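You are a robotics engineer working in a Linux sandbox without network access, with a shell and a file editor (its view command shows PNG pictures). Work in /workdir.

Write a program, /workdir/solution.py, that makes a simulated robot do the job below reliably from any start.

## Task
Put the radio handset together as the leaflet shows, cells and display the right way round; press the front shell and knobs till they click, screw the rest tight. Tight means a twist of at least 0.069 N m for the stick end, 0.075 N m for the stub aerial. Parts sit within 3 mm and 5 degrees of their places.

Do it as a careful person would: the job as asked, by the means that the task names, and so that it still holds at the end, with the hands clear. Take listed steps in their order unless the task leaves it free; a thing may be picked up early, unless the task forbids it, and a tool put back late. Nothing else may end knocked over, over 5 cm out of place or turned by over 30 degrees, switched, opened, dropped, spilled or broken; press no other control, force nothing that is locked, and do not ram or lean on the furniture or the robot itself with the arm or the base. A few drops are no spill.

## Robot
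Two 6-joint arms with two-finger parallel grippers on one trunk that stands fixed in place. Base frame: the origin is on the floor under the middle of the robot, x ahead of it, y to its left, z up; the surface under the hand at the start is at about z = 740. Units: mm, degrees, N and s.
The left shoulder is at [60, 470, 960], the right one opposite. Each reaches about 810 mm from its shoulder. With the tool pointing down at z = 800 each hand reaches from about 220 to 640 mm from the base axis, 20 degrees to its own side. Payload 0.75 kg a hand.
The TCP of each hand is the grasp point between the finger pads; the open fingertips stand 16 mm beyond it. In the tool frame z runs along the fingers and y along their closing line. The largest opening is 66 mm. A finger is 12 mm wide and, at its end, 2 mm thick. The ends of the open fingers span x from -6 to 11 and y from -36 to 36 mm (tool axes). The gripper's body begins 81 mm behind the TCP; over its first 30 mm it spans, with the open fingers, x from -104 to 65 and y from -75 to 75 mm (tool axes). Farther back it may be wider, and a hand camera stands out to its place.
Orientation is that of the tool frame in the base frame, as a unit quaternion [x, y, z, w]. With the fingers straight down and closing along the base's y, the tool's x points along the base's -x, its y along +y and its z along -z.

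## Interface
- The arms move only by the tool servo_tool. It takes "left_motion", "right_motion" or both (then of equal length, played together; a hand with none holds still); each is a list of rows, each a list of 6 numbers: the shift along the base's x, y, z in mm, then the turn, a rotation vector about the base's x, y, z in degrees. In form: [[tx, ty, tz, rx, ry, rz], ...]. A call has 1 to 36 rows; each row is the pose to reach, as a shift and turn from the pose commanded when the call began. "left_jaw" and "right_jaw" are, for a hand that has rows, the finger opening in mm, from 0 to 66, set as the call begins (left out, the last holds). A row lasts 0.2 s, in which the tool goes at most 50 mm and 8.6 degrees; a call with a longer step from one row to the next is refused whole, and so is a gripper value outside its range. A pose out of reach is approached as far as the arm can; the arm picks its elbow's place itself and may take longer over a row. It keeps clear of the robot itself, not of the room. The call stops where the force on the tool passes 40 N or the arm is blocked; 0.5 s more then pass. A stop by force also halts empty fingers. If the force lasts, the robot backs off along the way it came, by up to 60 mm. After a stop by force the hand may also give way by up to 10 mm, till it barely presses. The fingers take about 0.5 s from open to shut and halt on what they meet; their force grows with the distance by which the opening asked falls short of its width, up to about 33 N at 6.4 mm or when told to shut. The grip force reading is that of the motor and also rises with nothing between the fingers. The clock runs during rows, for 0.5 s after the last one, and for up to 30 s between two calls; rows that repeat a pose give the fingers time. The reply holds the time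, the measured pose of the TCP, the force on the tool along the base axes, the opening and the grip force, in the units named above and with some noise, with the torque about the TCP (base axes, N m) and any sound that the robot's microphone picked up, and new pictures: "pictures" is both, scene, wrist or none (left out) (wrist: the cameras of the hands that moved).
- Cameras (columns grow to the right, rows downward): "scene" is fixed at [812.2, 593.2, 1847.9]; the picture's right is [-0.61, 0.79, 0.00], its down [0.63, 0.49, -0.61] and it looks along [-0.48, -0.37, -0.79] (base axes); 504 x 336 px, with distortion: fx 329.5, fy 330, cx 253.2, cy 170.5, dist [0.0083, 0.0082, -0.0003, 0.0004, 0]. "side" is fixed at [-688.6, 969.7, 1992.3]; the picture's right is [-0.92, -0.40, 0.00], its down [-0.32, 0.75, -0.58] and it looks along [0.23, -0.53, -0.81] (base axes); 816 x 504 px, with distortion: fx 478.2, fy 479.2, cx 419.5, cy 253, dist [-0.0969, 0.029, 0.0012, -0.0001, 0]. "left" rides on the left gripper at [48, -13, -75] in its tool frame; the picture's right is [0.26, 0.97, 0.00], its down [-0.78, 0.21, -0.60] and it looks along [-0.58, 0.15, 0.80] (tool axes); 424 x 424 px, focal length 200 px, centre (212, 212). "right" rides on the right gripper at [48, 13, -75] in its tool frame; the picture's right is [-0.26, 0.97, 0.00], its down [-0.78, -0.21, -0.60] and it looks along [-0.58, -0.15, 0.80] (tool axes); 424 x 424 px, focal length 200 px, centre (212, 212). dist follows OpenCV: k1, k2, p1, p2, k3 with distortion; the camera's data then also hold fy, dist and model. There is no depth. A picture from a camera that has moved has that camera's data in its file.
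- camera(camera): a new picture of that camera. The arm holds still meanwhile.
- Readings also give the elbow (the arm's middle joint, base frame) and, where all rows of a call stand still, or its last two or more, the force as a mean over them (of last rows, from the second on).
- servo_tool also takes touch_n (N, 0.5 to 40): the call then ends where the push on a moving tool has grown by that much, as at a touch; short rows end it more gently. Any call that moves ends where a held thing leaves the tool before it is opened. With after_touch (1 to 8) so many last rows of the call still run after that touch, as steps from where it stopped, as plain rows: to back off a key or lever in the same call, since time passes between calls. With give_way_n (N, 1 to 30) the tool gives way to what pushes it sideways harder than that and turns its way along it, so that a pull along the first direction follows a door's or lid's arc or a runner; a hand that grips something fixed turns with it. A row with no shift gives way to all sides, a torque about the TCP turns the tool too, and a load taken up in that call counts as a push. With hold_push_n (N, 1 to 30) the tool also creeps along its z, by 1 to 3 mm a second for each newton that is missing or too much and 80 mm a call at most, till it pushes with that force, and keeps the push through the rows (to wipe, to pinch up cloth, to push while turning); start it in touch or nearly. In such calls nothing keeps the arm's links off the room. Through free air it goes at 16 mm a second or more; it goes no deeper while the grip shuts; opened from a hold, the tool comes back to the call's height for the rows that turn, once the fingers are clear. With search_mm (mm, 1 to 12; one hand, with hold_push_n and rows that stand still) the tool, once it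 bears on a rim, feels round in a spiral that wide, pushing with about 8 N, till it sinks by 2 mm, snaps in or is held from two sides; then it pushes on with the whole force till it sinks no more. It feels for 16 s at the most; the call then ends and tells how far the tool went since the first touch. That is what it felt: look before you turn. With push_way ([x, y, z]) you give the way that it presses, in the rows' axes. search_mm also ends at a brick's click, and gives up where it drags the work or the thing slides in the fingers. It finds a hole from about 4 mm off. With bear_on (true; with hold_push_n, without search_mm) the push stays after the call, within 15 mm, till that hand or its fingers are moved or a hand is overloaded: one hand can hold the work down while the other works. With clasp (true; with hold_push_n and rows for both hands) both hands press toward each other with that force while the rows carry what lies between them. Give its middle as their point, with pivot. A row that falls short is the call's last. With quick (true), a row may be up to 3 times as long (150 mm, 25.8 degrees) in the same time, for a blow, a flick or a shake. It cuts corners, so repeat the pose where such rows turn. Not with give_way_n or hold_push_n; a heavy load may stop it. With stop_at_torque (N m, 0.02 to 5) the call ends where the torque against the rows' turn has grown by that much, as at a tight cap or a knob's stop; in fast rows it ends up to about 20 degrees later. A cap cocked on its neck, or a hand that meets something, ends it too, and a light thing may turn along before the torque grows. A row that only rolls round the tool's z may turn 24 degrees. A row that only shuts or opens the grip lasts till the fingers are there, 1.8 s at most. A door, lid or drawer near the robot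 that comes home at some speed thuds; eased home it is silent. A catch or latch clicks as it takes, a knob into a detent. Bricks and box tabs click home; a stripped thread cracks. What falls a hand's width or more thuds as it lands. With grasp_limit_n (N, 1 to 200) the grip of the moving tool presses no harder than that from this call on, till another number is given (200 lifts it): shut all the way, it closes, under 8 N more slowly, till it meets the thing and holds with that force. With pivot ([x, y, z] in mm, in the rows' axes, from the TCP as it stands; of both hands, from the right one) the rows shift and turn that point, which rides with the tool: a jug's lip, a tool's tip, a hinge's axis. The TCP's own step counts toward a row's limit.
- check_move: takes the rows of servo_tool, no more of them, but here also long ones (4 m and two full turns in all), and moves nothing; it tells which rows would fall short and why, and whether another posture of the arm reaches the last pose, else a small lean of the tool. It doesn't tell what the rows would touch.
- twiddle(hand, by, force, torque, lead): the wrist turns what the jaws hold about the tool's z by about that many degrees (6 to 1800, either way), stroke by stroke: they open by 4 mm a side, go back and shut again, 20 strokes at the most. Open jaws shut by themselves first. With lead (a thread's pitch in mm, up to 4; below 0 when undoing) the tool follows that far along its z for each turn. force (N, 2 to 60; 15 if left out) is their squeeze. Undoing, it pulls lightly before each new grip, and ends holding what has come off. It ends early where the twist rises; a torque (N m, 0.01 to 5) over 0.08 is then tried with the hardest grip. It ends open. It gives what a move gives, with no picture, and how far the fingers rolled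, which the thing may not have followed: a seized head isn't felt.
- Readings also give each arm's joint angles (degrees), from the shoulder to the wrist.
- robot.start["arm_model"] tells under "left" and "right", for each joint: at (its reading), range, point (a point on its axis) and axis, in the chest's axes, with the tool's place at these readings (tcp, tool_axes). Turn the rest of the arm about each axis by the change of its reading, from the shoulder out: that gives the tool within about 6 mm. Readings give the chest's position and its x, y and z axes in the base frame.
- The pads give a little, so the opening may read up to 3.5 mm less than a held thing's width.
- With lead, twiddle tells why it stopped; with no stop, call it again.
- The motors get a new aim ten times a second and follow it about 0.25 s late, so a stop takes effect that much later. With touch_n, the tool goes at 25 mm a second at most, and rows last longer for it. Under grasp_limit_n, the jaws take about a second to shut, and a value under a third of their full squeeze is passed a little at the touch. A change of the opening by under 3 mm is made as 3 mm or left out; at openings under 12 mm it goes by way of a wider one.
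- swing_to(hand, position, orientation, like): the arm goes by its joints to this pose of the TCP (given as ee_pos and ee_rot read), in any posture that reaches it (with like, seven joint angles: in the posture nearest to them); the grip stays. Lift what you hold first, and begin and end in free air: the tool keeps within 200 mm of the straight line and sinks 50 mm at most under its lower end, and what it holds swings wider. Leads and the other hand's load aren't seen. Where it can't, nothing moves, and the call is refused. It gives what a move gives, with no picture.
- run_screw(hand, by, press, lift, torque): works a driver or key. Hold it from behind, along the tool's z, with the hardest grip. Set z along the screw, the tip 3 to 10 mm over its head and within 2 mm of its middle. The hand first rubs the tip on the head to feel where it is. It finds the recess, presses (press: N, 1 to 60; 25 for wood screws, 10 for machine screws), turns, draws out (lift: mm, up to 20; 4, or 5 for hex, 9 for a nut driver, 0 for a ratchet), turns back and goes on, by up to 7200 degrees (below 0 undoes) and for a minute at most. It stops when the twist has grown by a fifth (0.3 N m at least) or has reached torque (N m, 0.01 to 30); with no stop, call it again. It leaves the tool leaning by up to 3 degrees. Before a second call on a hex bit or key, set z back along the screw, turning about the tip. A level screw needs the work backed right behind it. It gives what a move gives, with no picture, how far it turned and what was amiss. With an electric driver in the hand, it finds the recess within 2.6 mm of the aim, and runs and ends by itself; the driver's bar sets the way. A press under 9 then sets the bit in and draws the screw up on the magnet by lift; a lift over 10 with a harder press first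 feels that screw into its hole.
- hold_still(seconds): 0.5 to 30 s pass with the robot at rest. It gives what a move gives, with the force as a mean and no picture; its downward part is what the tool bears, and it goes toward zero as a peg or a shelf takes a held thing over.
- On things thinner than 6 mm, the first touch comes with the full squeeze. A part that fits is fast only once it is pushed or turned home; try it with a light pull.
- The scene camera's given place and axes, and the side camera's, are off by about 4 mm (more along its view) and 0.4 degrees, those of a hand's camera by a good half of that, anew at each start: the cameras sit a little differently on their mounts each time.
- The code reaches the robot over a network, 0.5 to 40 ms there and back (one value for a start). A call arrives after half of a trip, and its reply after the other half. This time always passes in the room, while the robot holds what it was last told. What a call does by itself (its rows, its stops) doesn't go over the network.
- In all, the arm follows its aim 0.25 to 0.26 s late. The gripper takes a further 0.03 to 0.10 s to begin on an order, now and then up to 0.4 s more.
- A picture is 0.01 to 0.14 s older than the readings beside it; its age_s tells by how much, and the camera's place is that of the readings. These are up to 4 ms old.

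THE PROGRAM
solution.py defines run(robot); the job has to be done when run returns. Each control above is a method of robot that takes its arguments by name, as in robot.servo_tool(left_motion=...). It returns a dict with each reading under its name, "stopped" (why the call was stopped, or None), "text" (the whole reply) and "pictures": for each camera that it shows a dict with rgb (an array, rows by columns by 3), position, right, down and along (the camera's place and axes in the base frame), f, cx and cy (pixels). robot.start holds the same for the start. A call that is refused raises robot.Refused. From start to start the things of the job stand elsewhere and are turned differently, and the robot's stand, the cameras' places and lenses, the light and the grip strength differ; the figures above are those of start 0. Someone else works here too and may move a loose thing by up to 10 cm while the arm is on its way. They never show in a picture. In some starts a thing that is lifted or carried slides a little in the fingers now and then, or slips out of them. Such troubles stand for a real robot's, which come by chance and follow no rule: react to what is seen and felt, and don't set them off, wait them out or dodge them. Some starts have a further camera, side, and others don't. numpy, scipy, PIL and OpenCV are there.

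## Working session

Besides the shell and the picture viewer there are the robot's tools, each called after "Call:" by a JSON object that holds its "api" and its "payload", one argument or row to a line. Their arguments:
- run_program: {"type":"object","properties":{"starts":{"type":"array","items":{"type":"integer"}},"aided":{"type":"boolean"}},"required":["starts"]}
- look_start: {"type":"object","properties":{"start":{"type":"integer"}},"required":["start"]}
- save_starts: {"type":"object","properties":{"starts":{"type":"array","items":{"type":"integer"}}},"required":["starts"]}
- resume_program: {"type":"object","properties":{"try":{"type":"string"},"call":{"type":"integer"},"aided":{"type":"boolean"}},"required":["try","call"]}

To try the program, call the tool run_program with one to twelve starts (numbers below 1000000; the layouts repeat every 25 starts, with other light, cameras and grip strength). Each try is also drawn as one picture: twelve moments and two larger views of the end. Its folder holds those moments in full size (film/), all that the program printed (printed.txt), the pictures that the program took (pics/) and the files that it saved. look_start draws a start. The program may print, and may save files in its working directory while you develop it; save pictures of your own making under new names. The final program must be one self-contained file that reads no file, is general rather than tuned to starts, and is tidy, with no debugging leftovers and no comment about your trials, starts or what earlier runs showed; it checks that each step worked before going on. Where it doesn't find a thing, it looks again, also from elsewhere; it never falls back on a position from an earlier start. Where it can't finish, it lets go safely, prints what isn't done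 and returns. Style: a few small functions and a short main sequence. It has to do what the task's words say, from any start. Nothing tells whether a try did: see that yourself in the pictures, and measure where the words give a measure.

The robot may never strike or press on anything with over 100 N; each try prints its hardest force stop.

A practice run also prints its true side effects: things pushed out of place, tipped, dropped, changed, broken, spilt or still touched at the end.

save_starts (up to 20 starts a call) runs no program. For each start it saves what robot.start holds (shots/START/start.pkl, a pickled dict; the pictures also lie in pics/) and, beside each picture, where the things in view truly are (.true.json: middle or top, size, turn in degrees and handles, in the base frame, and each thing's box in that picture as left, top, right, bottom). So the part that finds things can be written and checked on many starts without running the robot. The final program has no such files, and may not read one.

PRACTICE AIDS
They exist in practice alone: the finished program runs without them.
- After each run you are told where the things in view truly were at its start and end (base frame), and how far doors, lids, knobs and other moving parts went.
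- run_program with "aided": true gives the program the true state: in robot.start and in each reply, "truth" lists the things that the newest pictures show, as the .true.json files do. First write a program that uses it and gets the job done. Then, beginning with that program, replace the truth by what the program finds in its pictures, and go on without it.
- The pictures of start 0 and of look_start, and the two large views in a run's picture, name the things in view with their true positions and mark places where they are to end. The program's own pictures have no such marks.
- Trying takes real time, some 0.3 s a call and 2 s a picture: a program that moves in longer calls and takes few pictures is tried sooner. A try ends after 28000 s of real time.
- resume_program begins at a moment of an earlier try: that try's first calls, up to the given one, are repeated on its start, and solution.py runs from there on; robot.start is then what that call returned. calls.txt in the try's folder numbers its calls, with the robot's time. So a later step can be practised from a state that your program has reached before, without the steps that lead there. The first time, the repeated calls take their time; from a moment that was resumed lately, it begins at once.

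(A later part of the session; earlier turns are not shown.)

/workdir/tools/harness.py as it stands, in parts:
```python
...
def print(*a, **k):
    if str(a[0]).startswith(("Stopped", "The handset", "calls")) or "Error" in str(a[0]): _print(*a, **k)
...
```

Call:
{"api": "run_program", "payload": {
  "starts": [524,525,526,527,528,529,530,531,532,533,534,539]
}}

```text
start 524: the program ran to its end; ended at 1981 s after 1000 calls; force stops 7, the hardest at 43 N; side effects: none; picture: runs/042_start524/film.png
truly, at the start (base frame, mm): handset cell middle [506.0, 348.0, 763.0], turned -88.0 degrees; handset cell middle [417.0, 282.0, 763.0], turned -161.0 degrees; radio module middle [402.0, -59.0, 759.0], turned -60.0 degrees; display unit middle [571.0, -165.0, 767.0], turned -71.0 degrees; toggle switch middle [433.0, 122.0, 778.0], turned -144.0 degrees; toggle switch middle [675.0, -269.0, 764.0], turned -84.0 degrees; toggle switch middle [426.0, 28.0, 778.0], turned 62.0 degrees; toggle switch middle [621.0, -240.0, 778.0], turned 109.0 degrees; potentiometer middle [637.0, -277.0, 760.0], turned 26.0 degrees; stick gimbal middle [724.0, -209.0, 775.0], turned -136.0 degrees; potentiometer middle [429.0, -148.0, 774.0], turned 151.0 degrees; stick gimbal middle [671.0, -117.0, 779.0], turned 9.0 degrees; trim knob middle [460.0, -159.0, 761.0], turned -90.0 degrees; stick end middle [374.0, -115.0, 747.0], turned -117.0 degrees; trim knob middle [460.0, -273.0, 747.0], turned -21.0 degrees; stick end middle [399.0, -239.0, 749.0], turned -134.0 degrees
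truly, at the end (base frame, mm): handset cell middle [542.0, 594.0, 753.0], turned 92.0 degrees; handset cell middle [546.0, 500.0, 753.0], turned 92.0 degrees; radio module middle [478.0, 545.0, 753.0], turned -88.0 degrees; display unit middle [514.0, 546.0, 757.0], turned 92.0 degrees; toggle switch middle [448.0, 470.0, 768.0], turned 92.0 degrees; toggle switch middle [447.0, 494.0, 768.0], turned -88.0 degrees; toggle switch middle [444.0, 594.0, 768.0], turned 2.0 degrees; toggle switch middle [443.0, 618.0, 768.0], turned 92.0 degrees; potentiometer middle [447.0, 522.0, 764.0], turned 2.0 degrees; stick gimbal middle [493.0, 493.0, 769.0], turned -178.0 degrees; potentiometer middle [445.0, 566.0, 764.0], turned -178.0 degrees; stick gimbal middle [490.0, 597.0, 769.0], turned 2.0 degrees; trim knob middle [447.0, 522.0, 783.0], turned -113.0 degrees; stick end middle [493.0, 493.0, 796.0], turned -157.0 degrees; trim knob middle [445.0, 566.0, 783.0], turned -86.0 degrees; stick end middle [490.0, 597.0, 796.0], turned 161.0 degrees
front shell: it does not click
front shell: stopped in row 1 (left hand): the force on the tool passed its limit at 40 N (the readings are from after the stop)
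front shell: it does not click
knob: it is not where it was
The handset is put together.

start 525: the program ran to its end; ended at 1821 s after 942 calls; force stops 0; side effects: none; picture: runs/042_start525/film.png
truly, at the start (base frame, mm): handset cell middle [412.0, 392.0, 763.0], turned -80.0 degrees; handset cell middle [348.0, 268.0, 759.0], turned -20.0 degrees; radio module middle [419.0, -297.0, 749.0], turned 97.0 degrees; display unit middle [376.0, -15.0, 767.0], turned -57.0 degrees; toggle switch middle [335.0, 56.0, 764.0], turned 92.0 degrees; toggle switch middle [337.0, 131.0, 747.0], turned -147.0 degrees; toggle switch middle [347.0, -144.0, 764.0], turned 133.0 degrees; toggle switch middle [522.0, -153.0, 778.0], turned 70.0 degrees; potentiometer middle [386.0, 170.0, 774.0], turned 128.0 degrees; stick gimbal middle [654.0, -93.0, 779.0], turned 172.0 degrees; potentiometer middle [543.0, -83.0, 774.0], turned -121.0 degrees; stick gimbal middle [676.0, 103.0, 775.0], turned 45.0 degrees; trim knob middle [425.0, -95.0, 761.0], turned -7.0 degrees; stick end middle [369.0, -176.0, 761.0], turned -165.0 degrees; trim knob middle [411.0, -255.0, 747.0], turned -178.0 degrees; stick end middle [340.0, 179.0, 747.0], turned 165.0 degrees
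truly, at the end (base frame, mm): handset cell middle [503.0, 603.0, 753.0], turned 88.0 degrees; handset cell middle [499.0, 509.0, 753.0], turned 88.0 degrees; radio module middle [434.0, 560.0, 753.0], turned -93.0 degrees; display unit middle [470.0, 558.0, 757.0], turned 88.0 degrees; toggle switch middle [399.0, 487.0, 768.0], turned 178.0 degrees; toggle switch middle [400.0, 511.0, 768.0], turned -92.0 degrees; toggle switch middle [404.0, 611.0, 768.0], turned 177.0 degrees; toggle switch middle [405.0, 635.0, 768.0], turned 177.0 degrees; potentiometer middle [402.0, 583.0, 764.0], turned 178.0 degrees; stick gimbal middle [446.0, 507.0, 769.0], turned 87.0 degrees; potentiometer middle [401.0, 539.0, 764.0], turned -92.0 degrees; stick gimbal middle [450.0, 611.0, 769.0], turned 177.0 degrees; trim knob middle [401.0, 539.0, 783.0], turned -66.0 degrees; stick end middle [450.0, 611.0, 795.0], turned 90.0 degrees; trim knob middle [402.0, 583.0, 783.0], turned -3.0 degrees; stick end middle [446.0, 507.0, 796.0], turned 49.0 degrees
knob: it is not where it was
The handset is put together.

start 526: the program ran to its end; ended at 1795 s after 930 calls; force stops 0; side effects: none; picture: runs/042_start526/film.png
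truly, at the start (base frame, mm): handset cell middle [422.0, 314.0, 763.0], turned -144.0 degrees; handset cell middle [439.0, 157.0, 763.0], turned 157.0 degrees; radio module middle [402.0, 31.0, 759.0], turned 54.0 degrees; display unit middle [575.0, -181.0, 767.0], turned 68.0 degrees; toggle switch middle [636.0, -240.0, 778.0], turned -71.0 degrees; toggle switch middle [533.0, -249.0, 778.0], turned -111.0 degrees; toggle switch middle [370.0, -262.0, 747.0], turned -72.0 degrees; toggle switch middle [678.0, -289.0, 778.0], turned 95.0 degrees; stick gimbal middle [740.0, -263.0, 772.0], turned -141.0 degrees; potentiometer middle [396.0, -109.0, 760.0], turned -171.0 degrees; stick gimbal middle [729.0, -158.0, 774.0], turned 20.0 degrees; stick end middle [443.0, 74.0, 761.0], turned -54.0 degrees; handset front shell middle [586.0, 324.0, 773.0], turned -85.0 degrees; stub aerial middle [595.0, -260.0, 794.0], turned -90.0 degrees; handset back shell middle [572.0, 30.0, 771.0], turned -90.0 degrees; handset kit board middle [560.0, 30.0, 751.0], turned -90.0 degrees
truly, at the end (base frame, mm): handset cell middle [416.0, 579.0, 753.0], turned -92.0 degrees; handset cell middle [412.0, 485.0, 753.0], turned -92.0 degrees; radio module middle [481.0, 529.0, 753.0], turned -92.0 degrees; display unit middle [445.0, 530.0, 757.0], turned -92.0 degrees; toggle switch middle [516.0, 602.0, 768.0], turned -2.0 degrees; toggle switch middle [515.0, 578.0, 768.0], turned -2.0 degrees; toggle switch middle [512.0, 479.0, 768.0], turned -92.0 degrees; toggle switch middle [511.0, 455.0, 768.0], turned -2.0 degrees; stick gimbal middle [469.0, 582.0, 769.0], turned -2.0 degrees; potentiometer middle [513.0, 506.0, 764.0], turned 88.0 degrees; stick gimbal middle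 [466.0, 478.0, 769.0], turned 88.0 degrees; trim knob middle [514.0, 550.0, 783.0], turned 1.0 degrees; trim knob middle [513.0, 506.0, 783.0], turned -59.0 degrees; stick end middle [469.0, 582.0, 795.0], turned -161.0 degrees; handset front shell middle [459.0, 530.0, 771.0], turned -92.0 degrees; stub aerial middle [545.0, 527.0, 809.0], turned 101.0 degrees
The handset is put together.

start 527: the program ran to its end; ended at 1880 s after 974 calls; force stops 0; side effects: none; picture: runs/042_start527/film.png
truly, at the start (base frame, mm): handset cell middle [383.0, 492.0, 749.0], turned -31.0 degrees; handset cell middle [316.0, 293.0, 763.0], turned -126.0 degrees; radio module middle [316.0, -56.0, 763.0], turned -101.0 degrees; display unit middle [534.0, -277.0, 754.0], turned 161.0 degrees; toggle switch middle [334.0, 142.0, 778.0], turned 81.0 degrees; toggle switch middle [282.0, 6.0, 764.0], turned 135.0 degrees; toggle switch middle [419.0, -75.0, 778.0], turned -21.0 degrees; toggle switch middle [496.0, -149.0, 778.0], turned 177.0 degrees; potentiometer middle [427.0, 208.0, 774.0], turned 94.0 degrees; stick gimbal middle [551.0, -130.0, 779.0], turned 52.0 degrees; potentiometer middle [391.0, -294.0, 760.0], turned 147.0 degrees; stick gimbal middle [603.0, 54.0, 779.0], turned 85.0 degrees; trim knob middle [382.0, -207.0, 761.0], turned -115.0 degrees; stick end middle [293.0, 51.0, 749.0], turned 166.0 degrees; trim knob middle [382.0, -267.0, 748.0], turned -13.0 degrees; stick end middle [369.0, 346.0, 761.0], turned 20.0 degrees
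truly, at the end (base frame, mm): handset cell middle [457.0, 651.0, 753.0], turned 178.0 degrees; handset cell middle [363.0, 654.0, 753.0], turned 178.0 degrees; radio module middle [408.0, 586.0, 753.0], turned -2.0 degrees; display unit middle [409.0, 622.0, 757.0], turned 178.0 degrees; toggle switch middle [481.0, 552.0, 768.0], turned -1.0 degrees; toggle switch middle [457.0, 552.0, 768.0], turned 88.0 degrees; toggle switch middle [357.0, 556.0, 768.0], turned -2.0 degrees; toggle switch middle [333.0, 557.0, 768.0], turned -2.0 degrees; potentiometer middle [429.0, 553.0, 764.0], turned -92.0 degrees; stick gimbal middle [460.0, 598.0, 769.0], turned 88.0 degrees; potentiometer middle [385.0, 555.0, 764.0], turned -2.0 degrees; stick gimbal middle [356.0, 602.0, 769.0], turned -92.0 degrees; trim knob middle [429.0, 553.0, 783.0], turned -2.0 degrees; stick end middle [356.0, 602.0, 795.0], turned 46.0 degrees; trim knob middle [385.0, 555.0, 783.0], turned -97.0 degrees; stick end middle [460.0, 598.0, 795.0], turned 132.0 degrees
potentiometer: stopped in row 31 (left hand): the held thing left the tool
potentiometer: something is in the way
The handset is put together.

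start 528: the program ran to its end; ended at 1835 s after 993 calls; force stops 0; side effects: none; picture: runs/042_start528/film.png
truly, at the start (base frame, mm): handset cell middle [348.0, 295.0, 763.0], turned 143.0 degrees; handset cell middle [332.0, 119.0, 763.0], turned 112.0 degrees; radio module middle [292.0, -321.0, 756.0], turned -13.0 degrees; display unit middle [567.0, -338.0, 767.0], turned -9.0 degrees; toggle switch middle [425.0, -170.0, 778.0], turned -76.0 degrees; toggle switch middle [394.0, 150.0, 778.0], turned -82.0 degrees; toggle switch middle [471.0, -207.0, 778.0], turned 92.0 degrees; toggle switch middle [292.0, -170.0, 764.0], turned -137.0 degrees; potentiometer middle [350.0, -132.0, 774.0], turned -54.0 degrees; stick gimbal middle [598.0, -122.0, 779.0], turned 5.0 degrees; potentiometer middle [348.0, -395.0, 760.0], turned -135.0 degrees; stick gimbal middle [629.0, -196.0, 774.0], turned -158.0 degrees; trim knob middle [360.0, -259.0, 761.0], turned -90.0 degrees; stick end middle [488.0, -128.0, 761.0], turned 89.0 degrees; trim knob middle [360.0, -306.0, 761.0], turned -90.0 degrees; stick end middle [290.0, -7.0, 747.0], turned -120.0 degrees
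truly, at the end (base frame, mm): handset cell middle [455.0, 533.0, 753.0], turned 177.0 degrees; handset cell middle [361.0, 538.0, 753.0], turned 177.0 degrees; radio module middle [405.0, 469.0, 753.0], turned 177.0 degrees; display unit middle [406.0, 505.0, 757.0], turned 177.0 degrees; toggle switch middle [477.0, 433.0, 768.0], turned -93.0 degrees; toggle switch middle [453.0, 434.0, 768.0], turned 177.0 degrees; toggle switch middle [353.0, 439.0, 768.0], turned -3.0 degrees; toggle switch middle [329.0, 440.0, 768.0], turned -93.0 degrees; potentiometer middle [425.0, 436.0, 764.0], turned 87.0 degrees; stick gimbal middle [458.0, 480.0, 769.0], turned -3.0 degrees; potentiometer middle [381.0, 438.0, 764.0], turned 87.0 degrees; stick gimbal middle [353.0, 486.0, 769.0], turned 177.0 degrees; trim knob middle [425.0, 436.0, 783.0], turned -161.0 degrees; stick end middle [353.0, 486.0, 795.0], turned 140.0 degrees; trim knob middle [381.0, 438.0, 783.0], turned -161.0 degrees; stick end middle [458.0, 480.0, 795.0], turned 111.0 degrees
display: it is not where it was
The handset is put together.

start 529: the program ran to its end; ended at 1951 s after 1038 calls; force stops 0; side effects: none; picture: runs/042_start529/film.png
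truly, at the start (base frame, mm): handset cell middle [322.0, 287.0, 749.0], turned 118.0 degrees; handset cell middle [370.0, 226.0, 763.0], turned 147.0 degrees; radio module middle [529.0, -316.0, 749.0], turned -3.0 degrees; display unit middle [575.0, -318.0, 753.0], turned 85.0 degrees; toggle switch middle [656.0, -327.0, 747.0], turned -171.0 degrees; toggle switch middle [386.0, -24.0, 778.0], turned 60.0 degrees; toggle switch middle [346.0, -58.0, 764.0], turned 25.0 degrees; toggle switch middle [418.0, 117.0, 778.0], turned -36.0 degrees; potentiometer middle [339.0, -252.0, 747.0], turned 152.0 degrees; stick gimbal middle [681.0, 50.0, 772.0], turned 1.0 degrees; potentiometer middle [373.0, -117.0, 774.0], turned 65.0 degrees; stick gimbal middle [673.0, -84.0, 775.0], turned -145.0 degrees; trim knob middle [410.0, -209.0, 761.0], turned -90.0 degrees; stick end middle [519.0, -103.0, 761.0], turned 76.0 degrees; trim knob middle [414.0, -276.0, 761.0], turned -102.0 degrees; stick end middle [330.0, -314.0, 747.0], turned -144.0 degrees
truly, at the end (base frame, mm): handset cell middle [497.0, 585.0, 753.0], turned 178.0 degrees; handset cell middle [403.0, 588.0, 753.0], turned 178.0 degrees; radio module middle [448.0, 520.0, 753.0], turned 178.0 degrees; display unit middle [449.0, 556.0, 757.0], turned 178.0 degrees; toggle switch middle [521.0, 486.0, 768.0], turned 88.0 degrees; toggle switch middle [497.0, 486.0, 768.0], turned -2.0 degrees; toggle switch middle [397.0, 490.0, 768.0], turned -2.0 degrees; toggle switch middle [374.0, 490.0, 768.0], turned 88.0 degrees; potentiometer middle [425.0, 489.0, 764.0], turned 89.0 degrees; stick gimbal middle [501.0, 532.0, 769.0], turned -92.0 degrees; potentiometer middle [470.0, 487.0, 764.0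], turned 178.0 degrees; stick gimbal middle [397.0, 535.0, 769.0], turned -92.0 degrees; trim knob middle [470.0, 487.0, 783.0], turned -5.0 degrees; stick end middle [501.0, 532.0, 796.0], turned 140.0 degrees; trim knob middle [425.0, 489.0, 783.0], turned -129.0 degrees; handset front shell middle [449.0, 542.0, 771.0], turned 178.0 degrees
blue gimbal: it is not in its seat
blue gimbal: it is not in its seat
knob: it is not where it was
The handset is put together.

start 530: the program ran to its end; ended at 1651 s after 863 calls; force stops 0; side effects: none; picture: runs/042_start530/film.png
truly, at the start (base frame, mm): handset cell middle [416.0, 383.0, 749.0], turned -156.0 degrees; handset cell middle [419.0, 262.0, 763.0], turned -77.0 degrees; radio module middle [432.0, -156.0, 763.0], turned 59.0 degrees; display unit middle [380.0, -48.0, 767.0], turned 153.0 degrees; toggle switch middle [554.0, -326.0, 764.0], turned -169.0 degrees; toggle switch middle [351.0, 34.0, 764.0], turned 179.0 degrees; toggle switch middle [504.0, -108.0, 778.0], turned 107.0 degrees; toggle switch middle [445.0, -201.0, 778.0], turned 121.0 degrees; potentiometer middle [332.0, 104.0, 747.0], turned -149.0 degrees; stick gimbal middle [631.0, -148.0, 779.0], turned -139.0 degrees; potentiometer middle [338.0, -137.0, 747.0], turned -121.0 degrees; stick gimbal middle [707.0, -261.0, 765.0], turned 154.0 degrees; trim knob middle [394.0, -217.0, 761.0], turned -89.0 degrees; stick end middle [335.0, -168.0, 747.0], turned -77.0 degrees; trim knob middle [400.0, -286.0, 761.0], turned 15.0 degrees; stick end middle [346.0, 309.0, 749.0], turned -143.0 degrees
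truly, at the end (base frame, mm): handset cell middle [487.0, 583.0, 753.0], turned -167.0 degrees; handset cell middle [396.0, 561.0, 753.0], turned -167.0 degrees; radio module middle [457.0, 507.0, 753.0], turned -167.0 degrees; display unit middle [449.0, 542.0, 757.0], turned -167.0 degrees; toggle switch middle [537.0, 493.0, 768.0], turned 103.0 degrees; toggle switch middle [513.0, 488.0, 768.0], turned -167.0 degrees; toggle switch middle [416.0, 465.0, 768.0], turned -77.0 degrees; toggle switch middle [393.0, 459.0, 768.0], turned -77.0 degrees; potentiometer middle [486.0, 481.0, 764.0], turned -167.0 degrees; stick gimbal middle [505.0, 533.0, 769.0], turned -167.0 degrees; potentiometer middle [443.0, 470.0, 764.0], turned 13.0 degrees; stick gimbal middle [403.0, 509.0, 769.0], turned -77.0 degrees; trim knob middle [486.0, 481.0, 783.0], turned -130.0 degrees; trim knob middle [443.0, 471.0, 783.0], turned 29.0 degrees; stick end middle [505.0, 533.0, 795.0], turned -169.0 degrees; handset front shell middle [452.0, 528.0, 771.0], turned -167.0 degrees
The handset is put together.

start 531: the program ran to its end; ended at 1903 s after 943 calls; force stops 0; side effects: none; picture: runs/042_start531/film.png
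truly, at the start (base frame, mm): handset cell middle [338.0, 276.0, 749.0], turned -146.0 degrees; handset cell middle [402.0, -14.0, 763.0], turned 175.0 degrees; radio module middle [673.0, -435.0, 758.0], turned -63.0 degrees; display unit middle [337.0, -278.0, 760.0], turned -136.0 degrees; toggle switch middle [507.0, -285.0, 778.0], turned -113.0 degrees; toggle switch middle [492.0, -367.0, 778.0], turned 112.0 degrees; toggle switch middle [413.0, -486.0, 764.0], turned -100.0 degrees; toggle switch middle [453.0, -230.0, 778.0], turned 88.0 degrees; potentiometer middle [388.0, -232.0, 774.0], turned 127.0 degrees; stick gimbal middle [606.0, -427.0, 779.0], turned -106.0 degrees; potentiometer middle [485.0, -234.0, 774.0], turned 92.0 degrees; stick gimbal middle [674.0, -117.0, 775.0], turned 70.0 degrees; trim knob middle [415.0, -389.0, 761.0], turned -14.0 degrees; stick end middle [346.0, -393.0, 747.0], turned 159.0 degrees; trim knob middle [397.0, -436.0, 761.0], turned 79.0 degrees; stick end middle [332.0, 109.0, 747.0], turned 180.0 degrees
truly, at the end (base frame, mm): handset cell middle [459.0, 296.0, 753.0], turned 31.0 degrees; handset cell middle [540.0, 344.0, 753.0], turned 31.0 degrees; radio module middle [465.0, 377.0, 753.0], turned -150.0 degrees; display unit middle [484.0, 346.0, 757.0], turned 31.0 degrees; toggle switch middle [385.0, 367.0, 768.0], turned 121.0 degrees; toggle switch middle [406.0, 380.0, 768.0], turned -59.0 degrees; toggle switch middle [492.0, 430.0, 768.0], turned -149.0 degrees; toggle switch middle [513.0, 442.0, 768.0], turned 121.0 degrees; potentiometer middle [430.0, 394.0, 764.0], turned 121.0 degrees; stick gimbal middle [427.0, 339.0, 769.0], turned 31.0 degrees; potentiometer middle [468.0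, 416.0, 764.0], turned 31.0 degrees; stick gimbal middle [517.0, 392.0, 769.0], turned -149.0 degrees; trim knob middle [468.0, 416.0, 783.0], turned 103.0 degrees; stick end middle [427.0, 339.0, 795.0], turned 57.0 degrees; trim knob middle [430.0, 394.0, 783.0], turned -102.0 degrees; handset front shell middle [476.0, 358.0, 771.0], turned 31.0 degrees
The handset is put together.

start 532: the program ran to its end; ended at 1906 s after 999 calls; force stops 0; side effects: none; picture: runs/042_start532/film.png
truly, at the start (base frame, mm): handset cell middle [363.0, 200.0, 763.0], turned -179.0 degrees; handset cell middle [336.0, 116.0, 763.0], turned 114.0 degrees; radio module middle [524.0, -253.0, 763.0], turned 16.0 degrees; display unit middle [325.0, -109.0, 767.0], turned -63.0 degrees; toggle switch middle [294.0, -234.0, 764.0], turned -133.0 degrees; toggle switch middle [391.0, 100.0, 778.0], turned 65.0 degrees; toggle switch middle [437.0, -378.0, 764.0], turned 133.0 degrees; toggle switch middle [504.0, -343.0, 778.0], turned -104.0 degrees; potentiometer middle [412.0, 133.0, 774.0], turned 86.0 degrees; stick gimbal middle [593.0, -277.0, 779.0], turned 28.0 degrees; potentiometer middle [542.0, -342.0, 774.0], turned -122.0 degrees; stick gimbal middle [608.0, -49.0, 779.0], turned 33.0 degrees; trim knob middle [360.0, -200.0, 761.0], turned 180.0 degrees; stick end middle [293.0, -171.0, 749.0], turned -150.0 degrees; trim knob middle [345.0, -311.0, 761.0], turned -31.0 degrees; stick end middle [326.0, -277.0, 761.0], turned 144.0 degrees
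truly, at the end (base frame, mm): handset cell middle [463.0, 511.0, 753.0], turned 175.0 degrees; handset cell middle [370.0, 520.0, 753.0], turned 175.0 degrees; radio module middle [410.0, 449.0, 753.0], turned 175.0 degrees; display unit middle [413.0, 484.0, 757.0], turned 175.0 degrees; toggle switch middle [481.0, 410.0, 768.0], turned 85.0 degrees; toggle switch middle [457.0, 412.0, 768.0], turned 85.0 degrees; toggle switch middle [357.0, 422.0, 768.0], turned -5.0 degrees; toggle switch middle [334.0, 424.0, 768.0], turned -95.0 degrees; potentiometer middle [386.0, 419.0, 764.0], turned -5.0 degrees; stick gimbal middle [463.0, 458.0, 769.0], turned -5.0 degrees; potentiometer middle [429.0, 415.0, 764.0], turned -5.0 degrees; stick gimbal middle [360.0, 468.0, 769.0], turned -5.0 degrees; trim knob middle [429.0, 415.0, 783.0], turned -71.0 degrees; trim knob middle [386.0, 419.0, 783.0], turned -30.0 degrees; stick end middle [463.0, 458.0, 796.0], turned 138.0 degrees; handset front shell middle [412.0, 471.0, 771.0], turned 175.0 degrees
display: it is not in its seat
potentiometer: it does not stay in one place
front shell: it does not click
The handset is put together.

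start 533: the program ran to its end; ended at 713 s after 183 calls; force stops 0; side effects: none; picture: runs/042_start533/film.png
truly, at the start (base frame, mm): handset cell middle [339.0, 192.0, 763.0], turned -12.0 degrees; handset cell middle [315.0, 28.0, 763.0], turned -166.0 degrees; radio module middle [529.0, -349.0, 763.0], turned 90.0 degrees; display unit middle [285.0, -54.0, 760.0], turned -21.0 degrees; toggle switch middle [591.0, -435.0, 778.0], turned -174.0 degrees; toggle switch middle [356.0, -193.0, 778.0], turned -107.0 degrees; toggle switch middle [287.0, -258.0, 764.0], turned -76.0 degrees; toggle switch middle [396.0, -397.0, 778.0], turned -27.0 degrees; potentiometer middle [422.0, -494.0, 760.0], turned 94.0 degrees; stick gimbal middle [626.0, -204.0, 775.0], turned 130.0 degrees; potentiometer middle [530.0, -481.0, 760.0], turned -72.0 degrees; stick gimbal middle [631.0, 35.0, 773.0], turned 13.0 degrees; trim knob middle [369.0, -354.0, 761.0], turned 55.0 degrees; stick end middle [362.0, -56.0, 761.0], turned -171.0 degrees; trim knob middle [361.0, -444.0, 761.0], turned 75.0 degrees; stick end middle [400.0, 23.0, 761.0], turned -137.0 degrees
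truly, at the end (base frame, mm): handset cell middle [339.0, 192.0, 763.0], turned -12.0 degrees; handset cell middle [315.0, 28.0, 763.0], turned -166.0 degrees; radio module middle [529.0, -349.0, 763.0], turned 90.0 degrees; display unit middle [284.0, -54.0, 760.0], turned -21.0 degrees; toggle switch middle [591.0, -435.0, 778.0], turned -174.0 degrees; toggle switch middle [356.0, -193.0, 778.0], turned -107.0 degrees; toggle switch middle [287.0, -258.0, 764.0], turned -76.0 degrees; toggle switch middle [396.0, -397.0, 778.0], turned -27.0 degrees; potentiometer middle [422.0, -494.0, 760.0], turned 94.0 degrees; stick gimbal middle [626.0, -204.0, 775.0], turned 130.0 degrees; potentiometer middle [530.0, -481.0, 760.0], turned -72.0 degrees; stick gimbal middle [631.0, 35.0, 773.0], turned 13.0 degrees; trim knob middle [369.0, -354.0, 761.0], turned 55.0 degrees; stick end middle [361.0, -56.0, 761.0], turned -171.0 degrees; trim knob middle [361.0, -444.0, 761.0], turned 75.0 degrees; stick end middle [399.0, 22.0, 761.0], turned -137.0 degrees
back shell: stopped in row 23 (left hand): the held thing left the tool
back shell: it is not where it was
back shell: the fingers are 0.0 mm apart
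back shell: stopped in row 12 (left hand): the held thing left the tool
back shell: no way to take it
back shell: no way to take it
back shell: no way to take it
back shell: no way to take it
back shell: no way to take it
back shell: no way to take it
back shell: no way to take it
back shell: no way to take it
back shell: no way to take it
back shell: no way to take it
back shell: no way to take it
Stopped: gave up on the back shell. Not done: radio module, cell, cell, display, red toggle, yellow toggle, green toggle, white toggle, potentiometer, potentiometer, red gimbal, blue gimbal, front shell, knob, knob, stick end, stick end, aerial

start 534: the program ran to its end; ended at 1891 s after 991 calls; force stops 0; side effects: none; picture: runs/042_start534/film.png
truly, at the start (base frame, mm): handset cell middle [379.0, 172.0, 749.0], turned -91.0 degrees; handset cell middle [465.0, 103.0, 763.0], turned 90.0 degrees; radio module middle [412.0, -221.0, 763.0], turned 12.0 degrees; display unit middle [394.0, -134.0, 762.0], turned -47.0 degrees; toggle switch middle [509.0, -392.0, 778.0], turned -37.0 degrees; toggle switch middle [597.0, 51.0, 778.0], turned -51.0 degrees; toggle switch middle [715.0, -408.0, 764.0], turned 76.0 degrees; toggle switch middle [616.0, -420.0, 764.0], turned -121.0 degrees; potentiometer middle [451.0, 23.0, 774.0], turned 37.0 degrees; stick gimbal middle [699.0, -238.0, 779.0], turned 41.0 degrees; potentiometer middle [474.0, -425.0, 760.0], turned 119.0 degrees; stick gimbal middle [748.0, -351.0, 765.0], turned -59.0 degrees; trim knob middle [459.0, -343.0, 761.0], turned -28.0 degrees; stick end middle [570.0, 94.0, 761.0], turned -128.0 degrees; trim knob middle [447.0, -387.0, 761.0], turned -48.0 degrees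; stick end middle [415.0, 68.0, 761.0], turned 140.0 degrees
truly, at the end (base frame, mm): handset cell middle [420.0, 488.0, 753.0], turned -92.0 degrees; handset cell middle [416.0, 394.0, 753.0], turned -93.0 degrees; radio module middle [484.0, 438.0, 753.0], turned 87.0 degrees; display unit middle [449.0, 439.0, 757.0], turned -93.0 degrees; toggle switch middle [520.0, 510.0, 768.0], turned -93.0 degrees; toggle switch middle [519.0, 487.0, 768.0], turned -3.0 degrees; toggle switch middle [514.0, 387.0, 768.0], turned 177.0 degrees; toggle switch middle [513.0, 363.0, 768.0], turned 88.0 degrees; potentiometer middle [518.0, 458.0, 764.0], turned 177.0 degrees; stick gimbal middle [473.0, 491.0, 769.0], turned -93.0 degrees; potentiometer middle [515.0, 414.0, 764.0], turned 87.0 degrees; stick gimbal middle [468.0, 387.0, 769.0], turned 87.0 degrees; trim knob middle [515.0, 414.0, 783.0], turned -32.0 degrees; stick end middle [468.0, 387.0, 795.0], turned -85.0 degrees; trim knob middle [518.0, 458.0, 783.0], turned -54.0 degrees; stick end middle [473.0, 491.0, 796.0], turned -130.0 degrees
The handset is put together.

start 539: the program ran to its end; ended at 1742 s after 939 calls; force stops 0; side effects: none; picture: runs/042_start539/film.png
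truly, at the start (base frame, mm): handset cell middle [428.0, 335.0, 749.0], turned 47.0 degrees; handset cell middle [365.0, 153.0, 763.0], turned 90.0 degrees; radio module middle [351.0, -104.0, 763.0], turned 153.0 degrees; display unit middle [299.0, -381.0, 753.0], turned -178.0 degrees; toggle switch middle [324.0, -235.0, 778.0], turned -81.0 degrees; toggle switch middle [324.0, -304.0, 778.0], turned 168.0 degrees; toggle switch middle [368.0, -212.0, 778.0], turned -41.0 degrees; toggle switch middle [409.0, -355.0, 764.0], turned 108.0 degrees; potentiometer middle [316.0, 4.0, 774.0], turned 25.0 degrees; stick gimbal middle [597.0, -182.0, 779.0], turned 18.0 degrees; potentiometer middle [289.0, -133.0, 760.0], turned -57.0 degrees; stick gimbal middle [645.0, -289.0, 772.0], turned -43.0 degrees; trim knob middle [356.0, -168.0, 761.0], turned -36.0 degrees; stick end middle [273.0, -198.0, 747.0], turned 119.0 degrees; trim knob middle [360.0, -306.0, 761.0], turned -90.0 degrees; stick end middle [288.0, -90.0, 747.0], turned -162.0 degrees
truly, at the end (base frame, mm): handset cell middle [368.0, 536.0, 753.0], turned 176.0 degrees; handset cell middle [461.0, 530.0, 753.0], turned 175.0 degrees; radio module middle [410.0, 466.0, 753.0], turned -4.0 degrees; display unit middle [412.0, 502.0, 757.0], turned 176.0 degrees; toggle switch middle [481.0, 429.0, 768.0], turned 86.0 degrees; toggle switch middle [457.0, 431.0, 768.0], turned 176.0 degrees; toggle switch middle [358.0, 438.0, 768.0], turned 86.0 degrees; toggle switch middle [334.0, 440.0, 768.0], turned 86.0 degrees; potentiometer middle [430.0, 433.0, 764.0], turned 86.0 degrees; stick gimbal middle [463.0, 477.0, 769.0], turned -4.0 degrees; potentiometer middle [386.0, 436.0, 764.0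], turned -4.0 degrees; stick gimbal middle [359.0, 484.0, 769.0], turned -94.0 degrees; trim knob middle [430.0, 433.0, 783.0], turned 71.0 degrees; trim knob middle [386.0, 436.0, 783.0], turned -163.0 degrees; stick end middle [463.0, 477.0, 795.0], turned 104.0 degrees; handset front shell middle [411.0, 488.0, 771.0], turned 176.0 degrees
The handset is put together.
```

View /workdir/runs/042_start533/film.png

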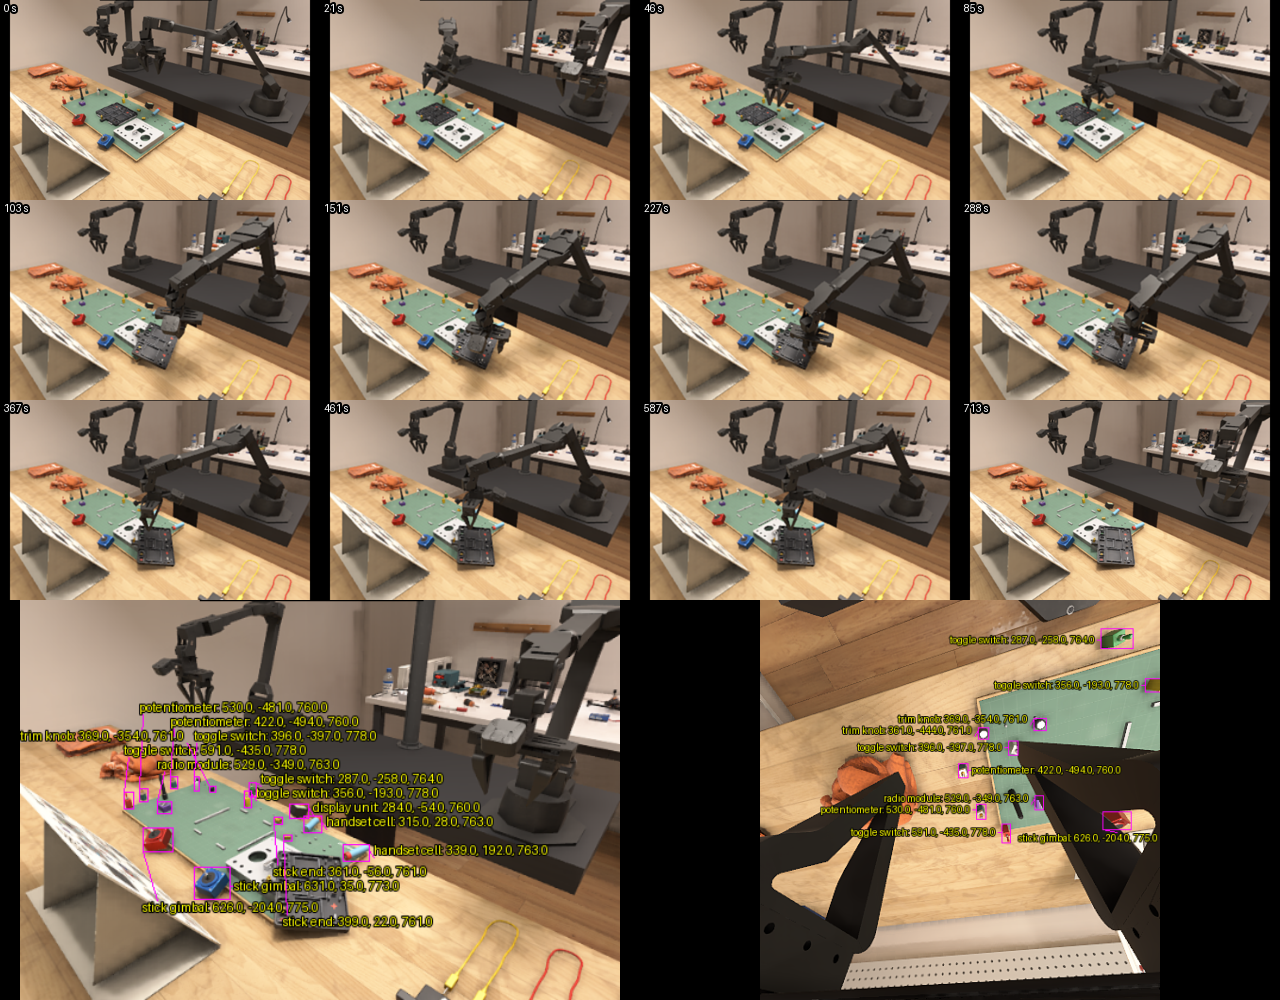

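```bash
cd /workdir && ls runs/042_start533 runs/042_start533/film; ls runs/042_start533/pics | wc -l; ls runs/042_start533/pics | tail -60 | tr '\n' ' '; cut -c1-200 runs/042_start533/calls.txt | sed -n 58,185p
```

```text
runs/042_start533:
calls.txt
film
film.png
pics
printed.txt
solution.py

runs/042_start533/film:
00_0s.png
01_21s.png
02_46s.png
03_85s.png
04_103s.png
05_151s.png
06_227s.png
07_288s.png
08_367s.png
09_461s.png
10_587s.png
11_713s.png
142
112_left.json 112_left.png 114_left.json 114_left.png 117_left.json 117_left.png 119_left.json 119_left.png 121_left.json 121_left.png 124_left.json 124_left.png 137_left.json 137_left.png 139_left.json 139_left.png 142_left.json 142_left.png 144_left.json 144_left.png 146_left.json 146_left.png 149_left.json 149_left.png 152_left.json 152_left.png 170_left.json 170_left.png 172_left.json 172_left.png 175_left.json 175_left.png 177_left.json 177_left.png 179_left.json 179_left.png 181_left.json 181_left.png 184_left.json 184_left.png 187_left.json 187_left.png 190_left.json 190_left.png 193_left.json 193_left.png 196_left.json 196_left.png 199_left.json 199_left.png 202_left.json 202_left.png 205_left.json 205_left.png 208_left.json 208_left.png 210_left.json 210_left.png 213_left.json 213_left.png 58 57.3 s swing_to
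59 57.4 s camera
60 58.5 s swing_to
61 84.7 s servo_tool
62 84.7 s camera
63 88.6 s servo_tool
64 89.8 s servo_tool
65 91.7 s servo_tool
66 93.0 s servo_tool
67 94.5 s servo_tool
68 96.1 s servo_tool
69 97.4 s servo_tool
70 103.1 s servo_tool
71 104.0 s servo_tool
72 105.6 s servo_tool
73 107.1 s servo_tool
74 108.4 s servo_tool
75 111.0 s servo_tool
76 111.0 s camera
77 113.5 s servo_tool
78 113.5 s camera
79 116.8 s servo_tool
80 116.8 s camera
81 122.4 s servo_tool
82 122.4 s camera
83 125.3 s servo_tool
84 125.3 s camera
85 128.3 s servo_tool
86 128.3 s camera
87 150.8 s servo_tool
88 151.5 s swing_to
89 151.6 s camera
90 155.0 s servo_tool
91 156.3 s servo_tool
92 158.3 s servo_tool
93 158.4 s camera
94 160.8 s servo_tool
95 160.8 s camera
96 166.7 s servo_tool
97 166.7 s camera
98 174.3 s servo_tool
99 174.3 s camera
100 177.2 s servo_tool
101 177.2 s camera
102 180.4 s servo_tool
103 180.4 s camera
104 215.7 s servo_tool
105 215.7 s camera
106 220.1 s servo_tool
107 221.4 s servo_tool
108 223.1 s servo_tool
109 224.2 s servo_tool
110 225.4 s servo_tool
111 227.1 s servo_tool
112 228.0 s servo_tool
113 229.6 s servo_tool
114 231.1 s servo_tool
115 232.4 s servo_tool
116 234.8 s servo_tool
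117 234.8 s camera
118 237.5 s servo_tool
119 237.6 s camera
120 242.5 s servo_tool
121 242.5 s camera
122 246.4 s servo_tool
123 246.5 s camera
124 251.6 s servo_tool
125 251.6 s camera
126 255.8 s servo_tool
127 255.8 s camera
128 288.3 s servo_tool
129 288.3 s camera
130 292.4 s servo_tool
131 293.7 s servo_tool
132 294.9 s servo_tool
133 296.0 s servo_tool
134 297.7 s servo_tool
135 298.8 s servo_tool
136 300.0 s servo_tool
137 301.7 s servo_tool
138 303.2 s servo_tool
139 304.8 s servo_tool
140 308.1 s servo_tool
141 309.0 s servo_tool
142 310.5 s servo_tool
143 312.1 s servo_tool
144 313.4 s servo_tool
145 315.4 s servo_tool
146 315.4 s camera
147 317.9 s servo_tool
148 317.9 s camera
149 323.4 s servo_tool
150 323.4 s camera
151 326.6 s servo_tool
152 326.6 s camera
153 331.1 s servo_tool
154 331.1 s camera
155 334.1 s servo_tool
156 334.1 s camera
157 366.6 s servo_tool
158 366.6 s camera
159 398.2 s servo_tool
160 398.2 s camera
161 429.7 s servo_tool
162 429.7 s camera
163 461.2 s servo_tool
164 461.3 s camera
165 492.8 s servo_tool
166 492.8 s camera
167 524.3 s servo_tool
168 524.3 s camera
169 555.9 s servo_tool
170 555.9 s camera
171 587.4 s servo_tool
172 587.4 s camera
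173 619.0 s servo_tool
174 619.0 s camera
175 650.5 s servo_tool
176 650.5 s camera
177 681.8 s servo_tool
178 681.8 s camera
179 708.4 s servo_tool
180 709.9 s servo_tool
181 710.6 s swing_to
182 712.2 s servo_tool
183 713.0 s swing_to
```

```bash
cd /workdir && python - <<'E'
import cv2,numpy as np,glob
d='runs/042_start533/'
f=[cv2.imread(p) for p in sorted(glob.glob(d+'film/*.png'))]
print(f[0].shape)
def crop(i):
    im=f[i]; h,w=im.shape[:2]; c=im[int(.35*h):int(.95*h),int(.2*w):int(.7*w)]; return cv2.resize(c,(500,400),interpolation=cv2.INTER_CUBIC)
cv2.imwrite('v/a.png',np.vstack([np.hstack([crop(i) for i in r]) for r in ((3,4,5),(6,7,11))]))
p=sorted(glob.glob(d+'pics/*_left.png'))
print([x.split('/')[-1][:3] for x in p])
sel=[x for x in p if int(x.split('/')[-1][:3])>=90]
ims=[]
for x in sel[:30]:
    im=cv2.resize(cv2.imread(x),(300,300)); cv2.putText(im,x.split('/')[-1][:3],(5,20),0,.7,(0,0,255),2); ims.append(im)
cv2.imwrite('v/b.png',np.vstack([np.hstack(ims[i:i+6]) for i in range(0,30,6)]))
E
```

```text
(400, 640, 3)
['000', '035', '037', '040', '042', '044', '047', '049', '051', '054', '056', '058', '060', '063', '065', '068', '072', '090', '092', '094', '097', '099', '101', '105', '109', '112', '114', '117', '119', '121', '124', '137', '139', '142', '144', '146', '149', '152', '170', '172', '175', '177', '179', '181', '184', '187', '190', '193', '196', '199', '202', '205', '208', '210', '213']
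```

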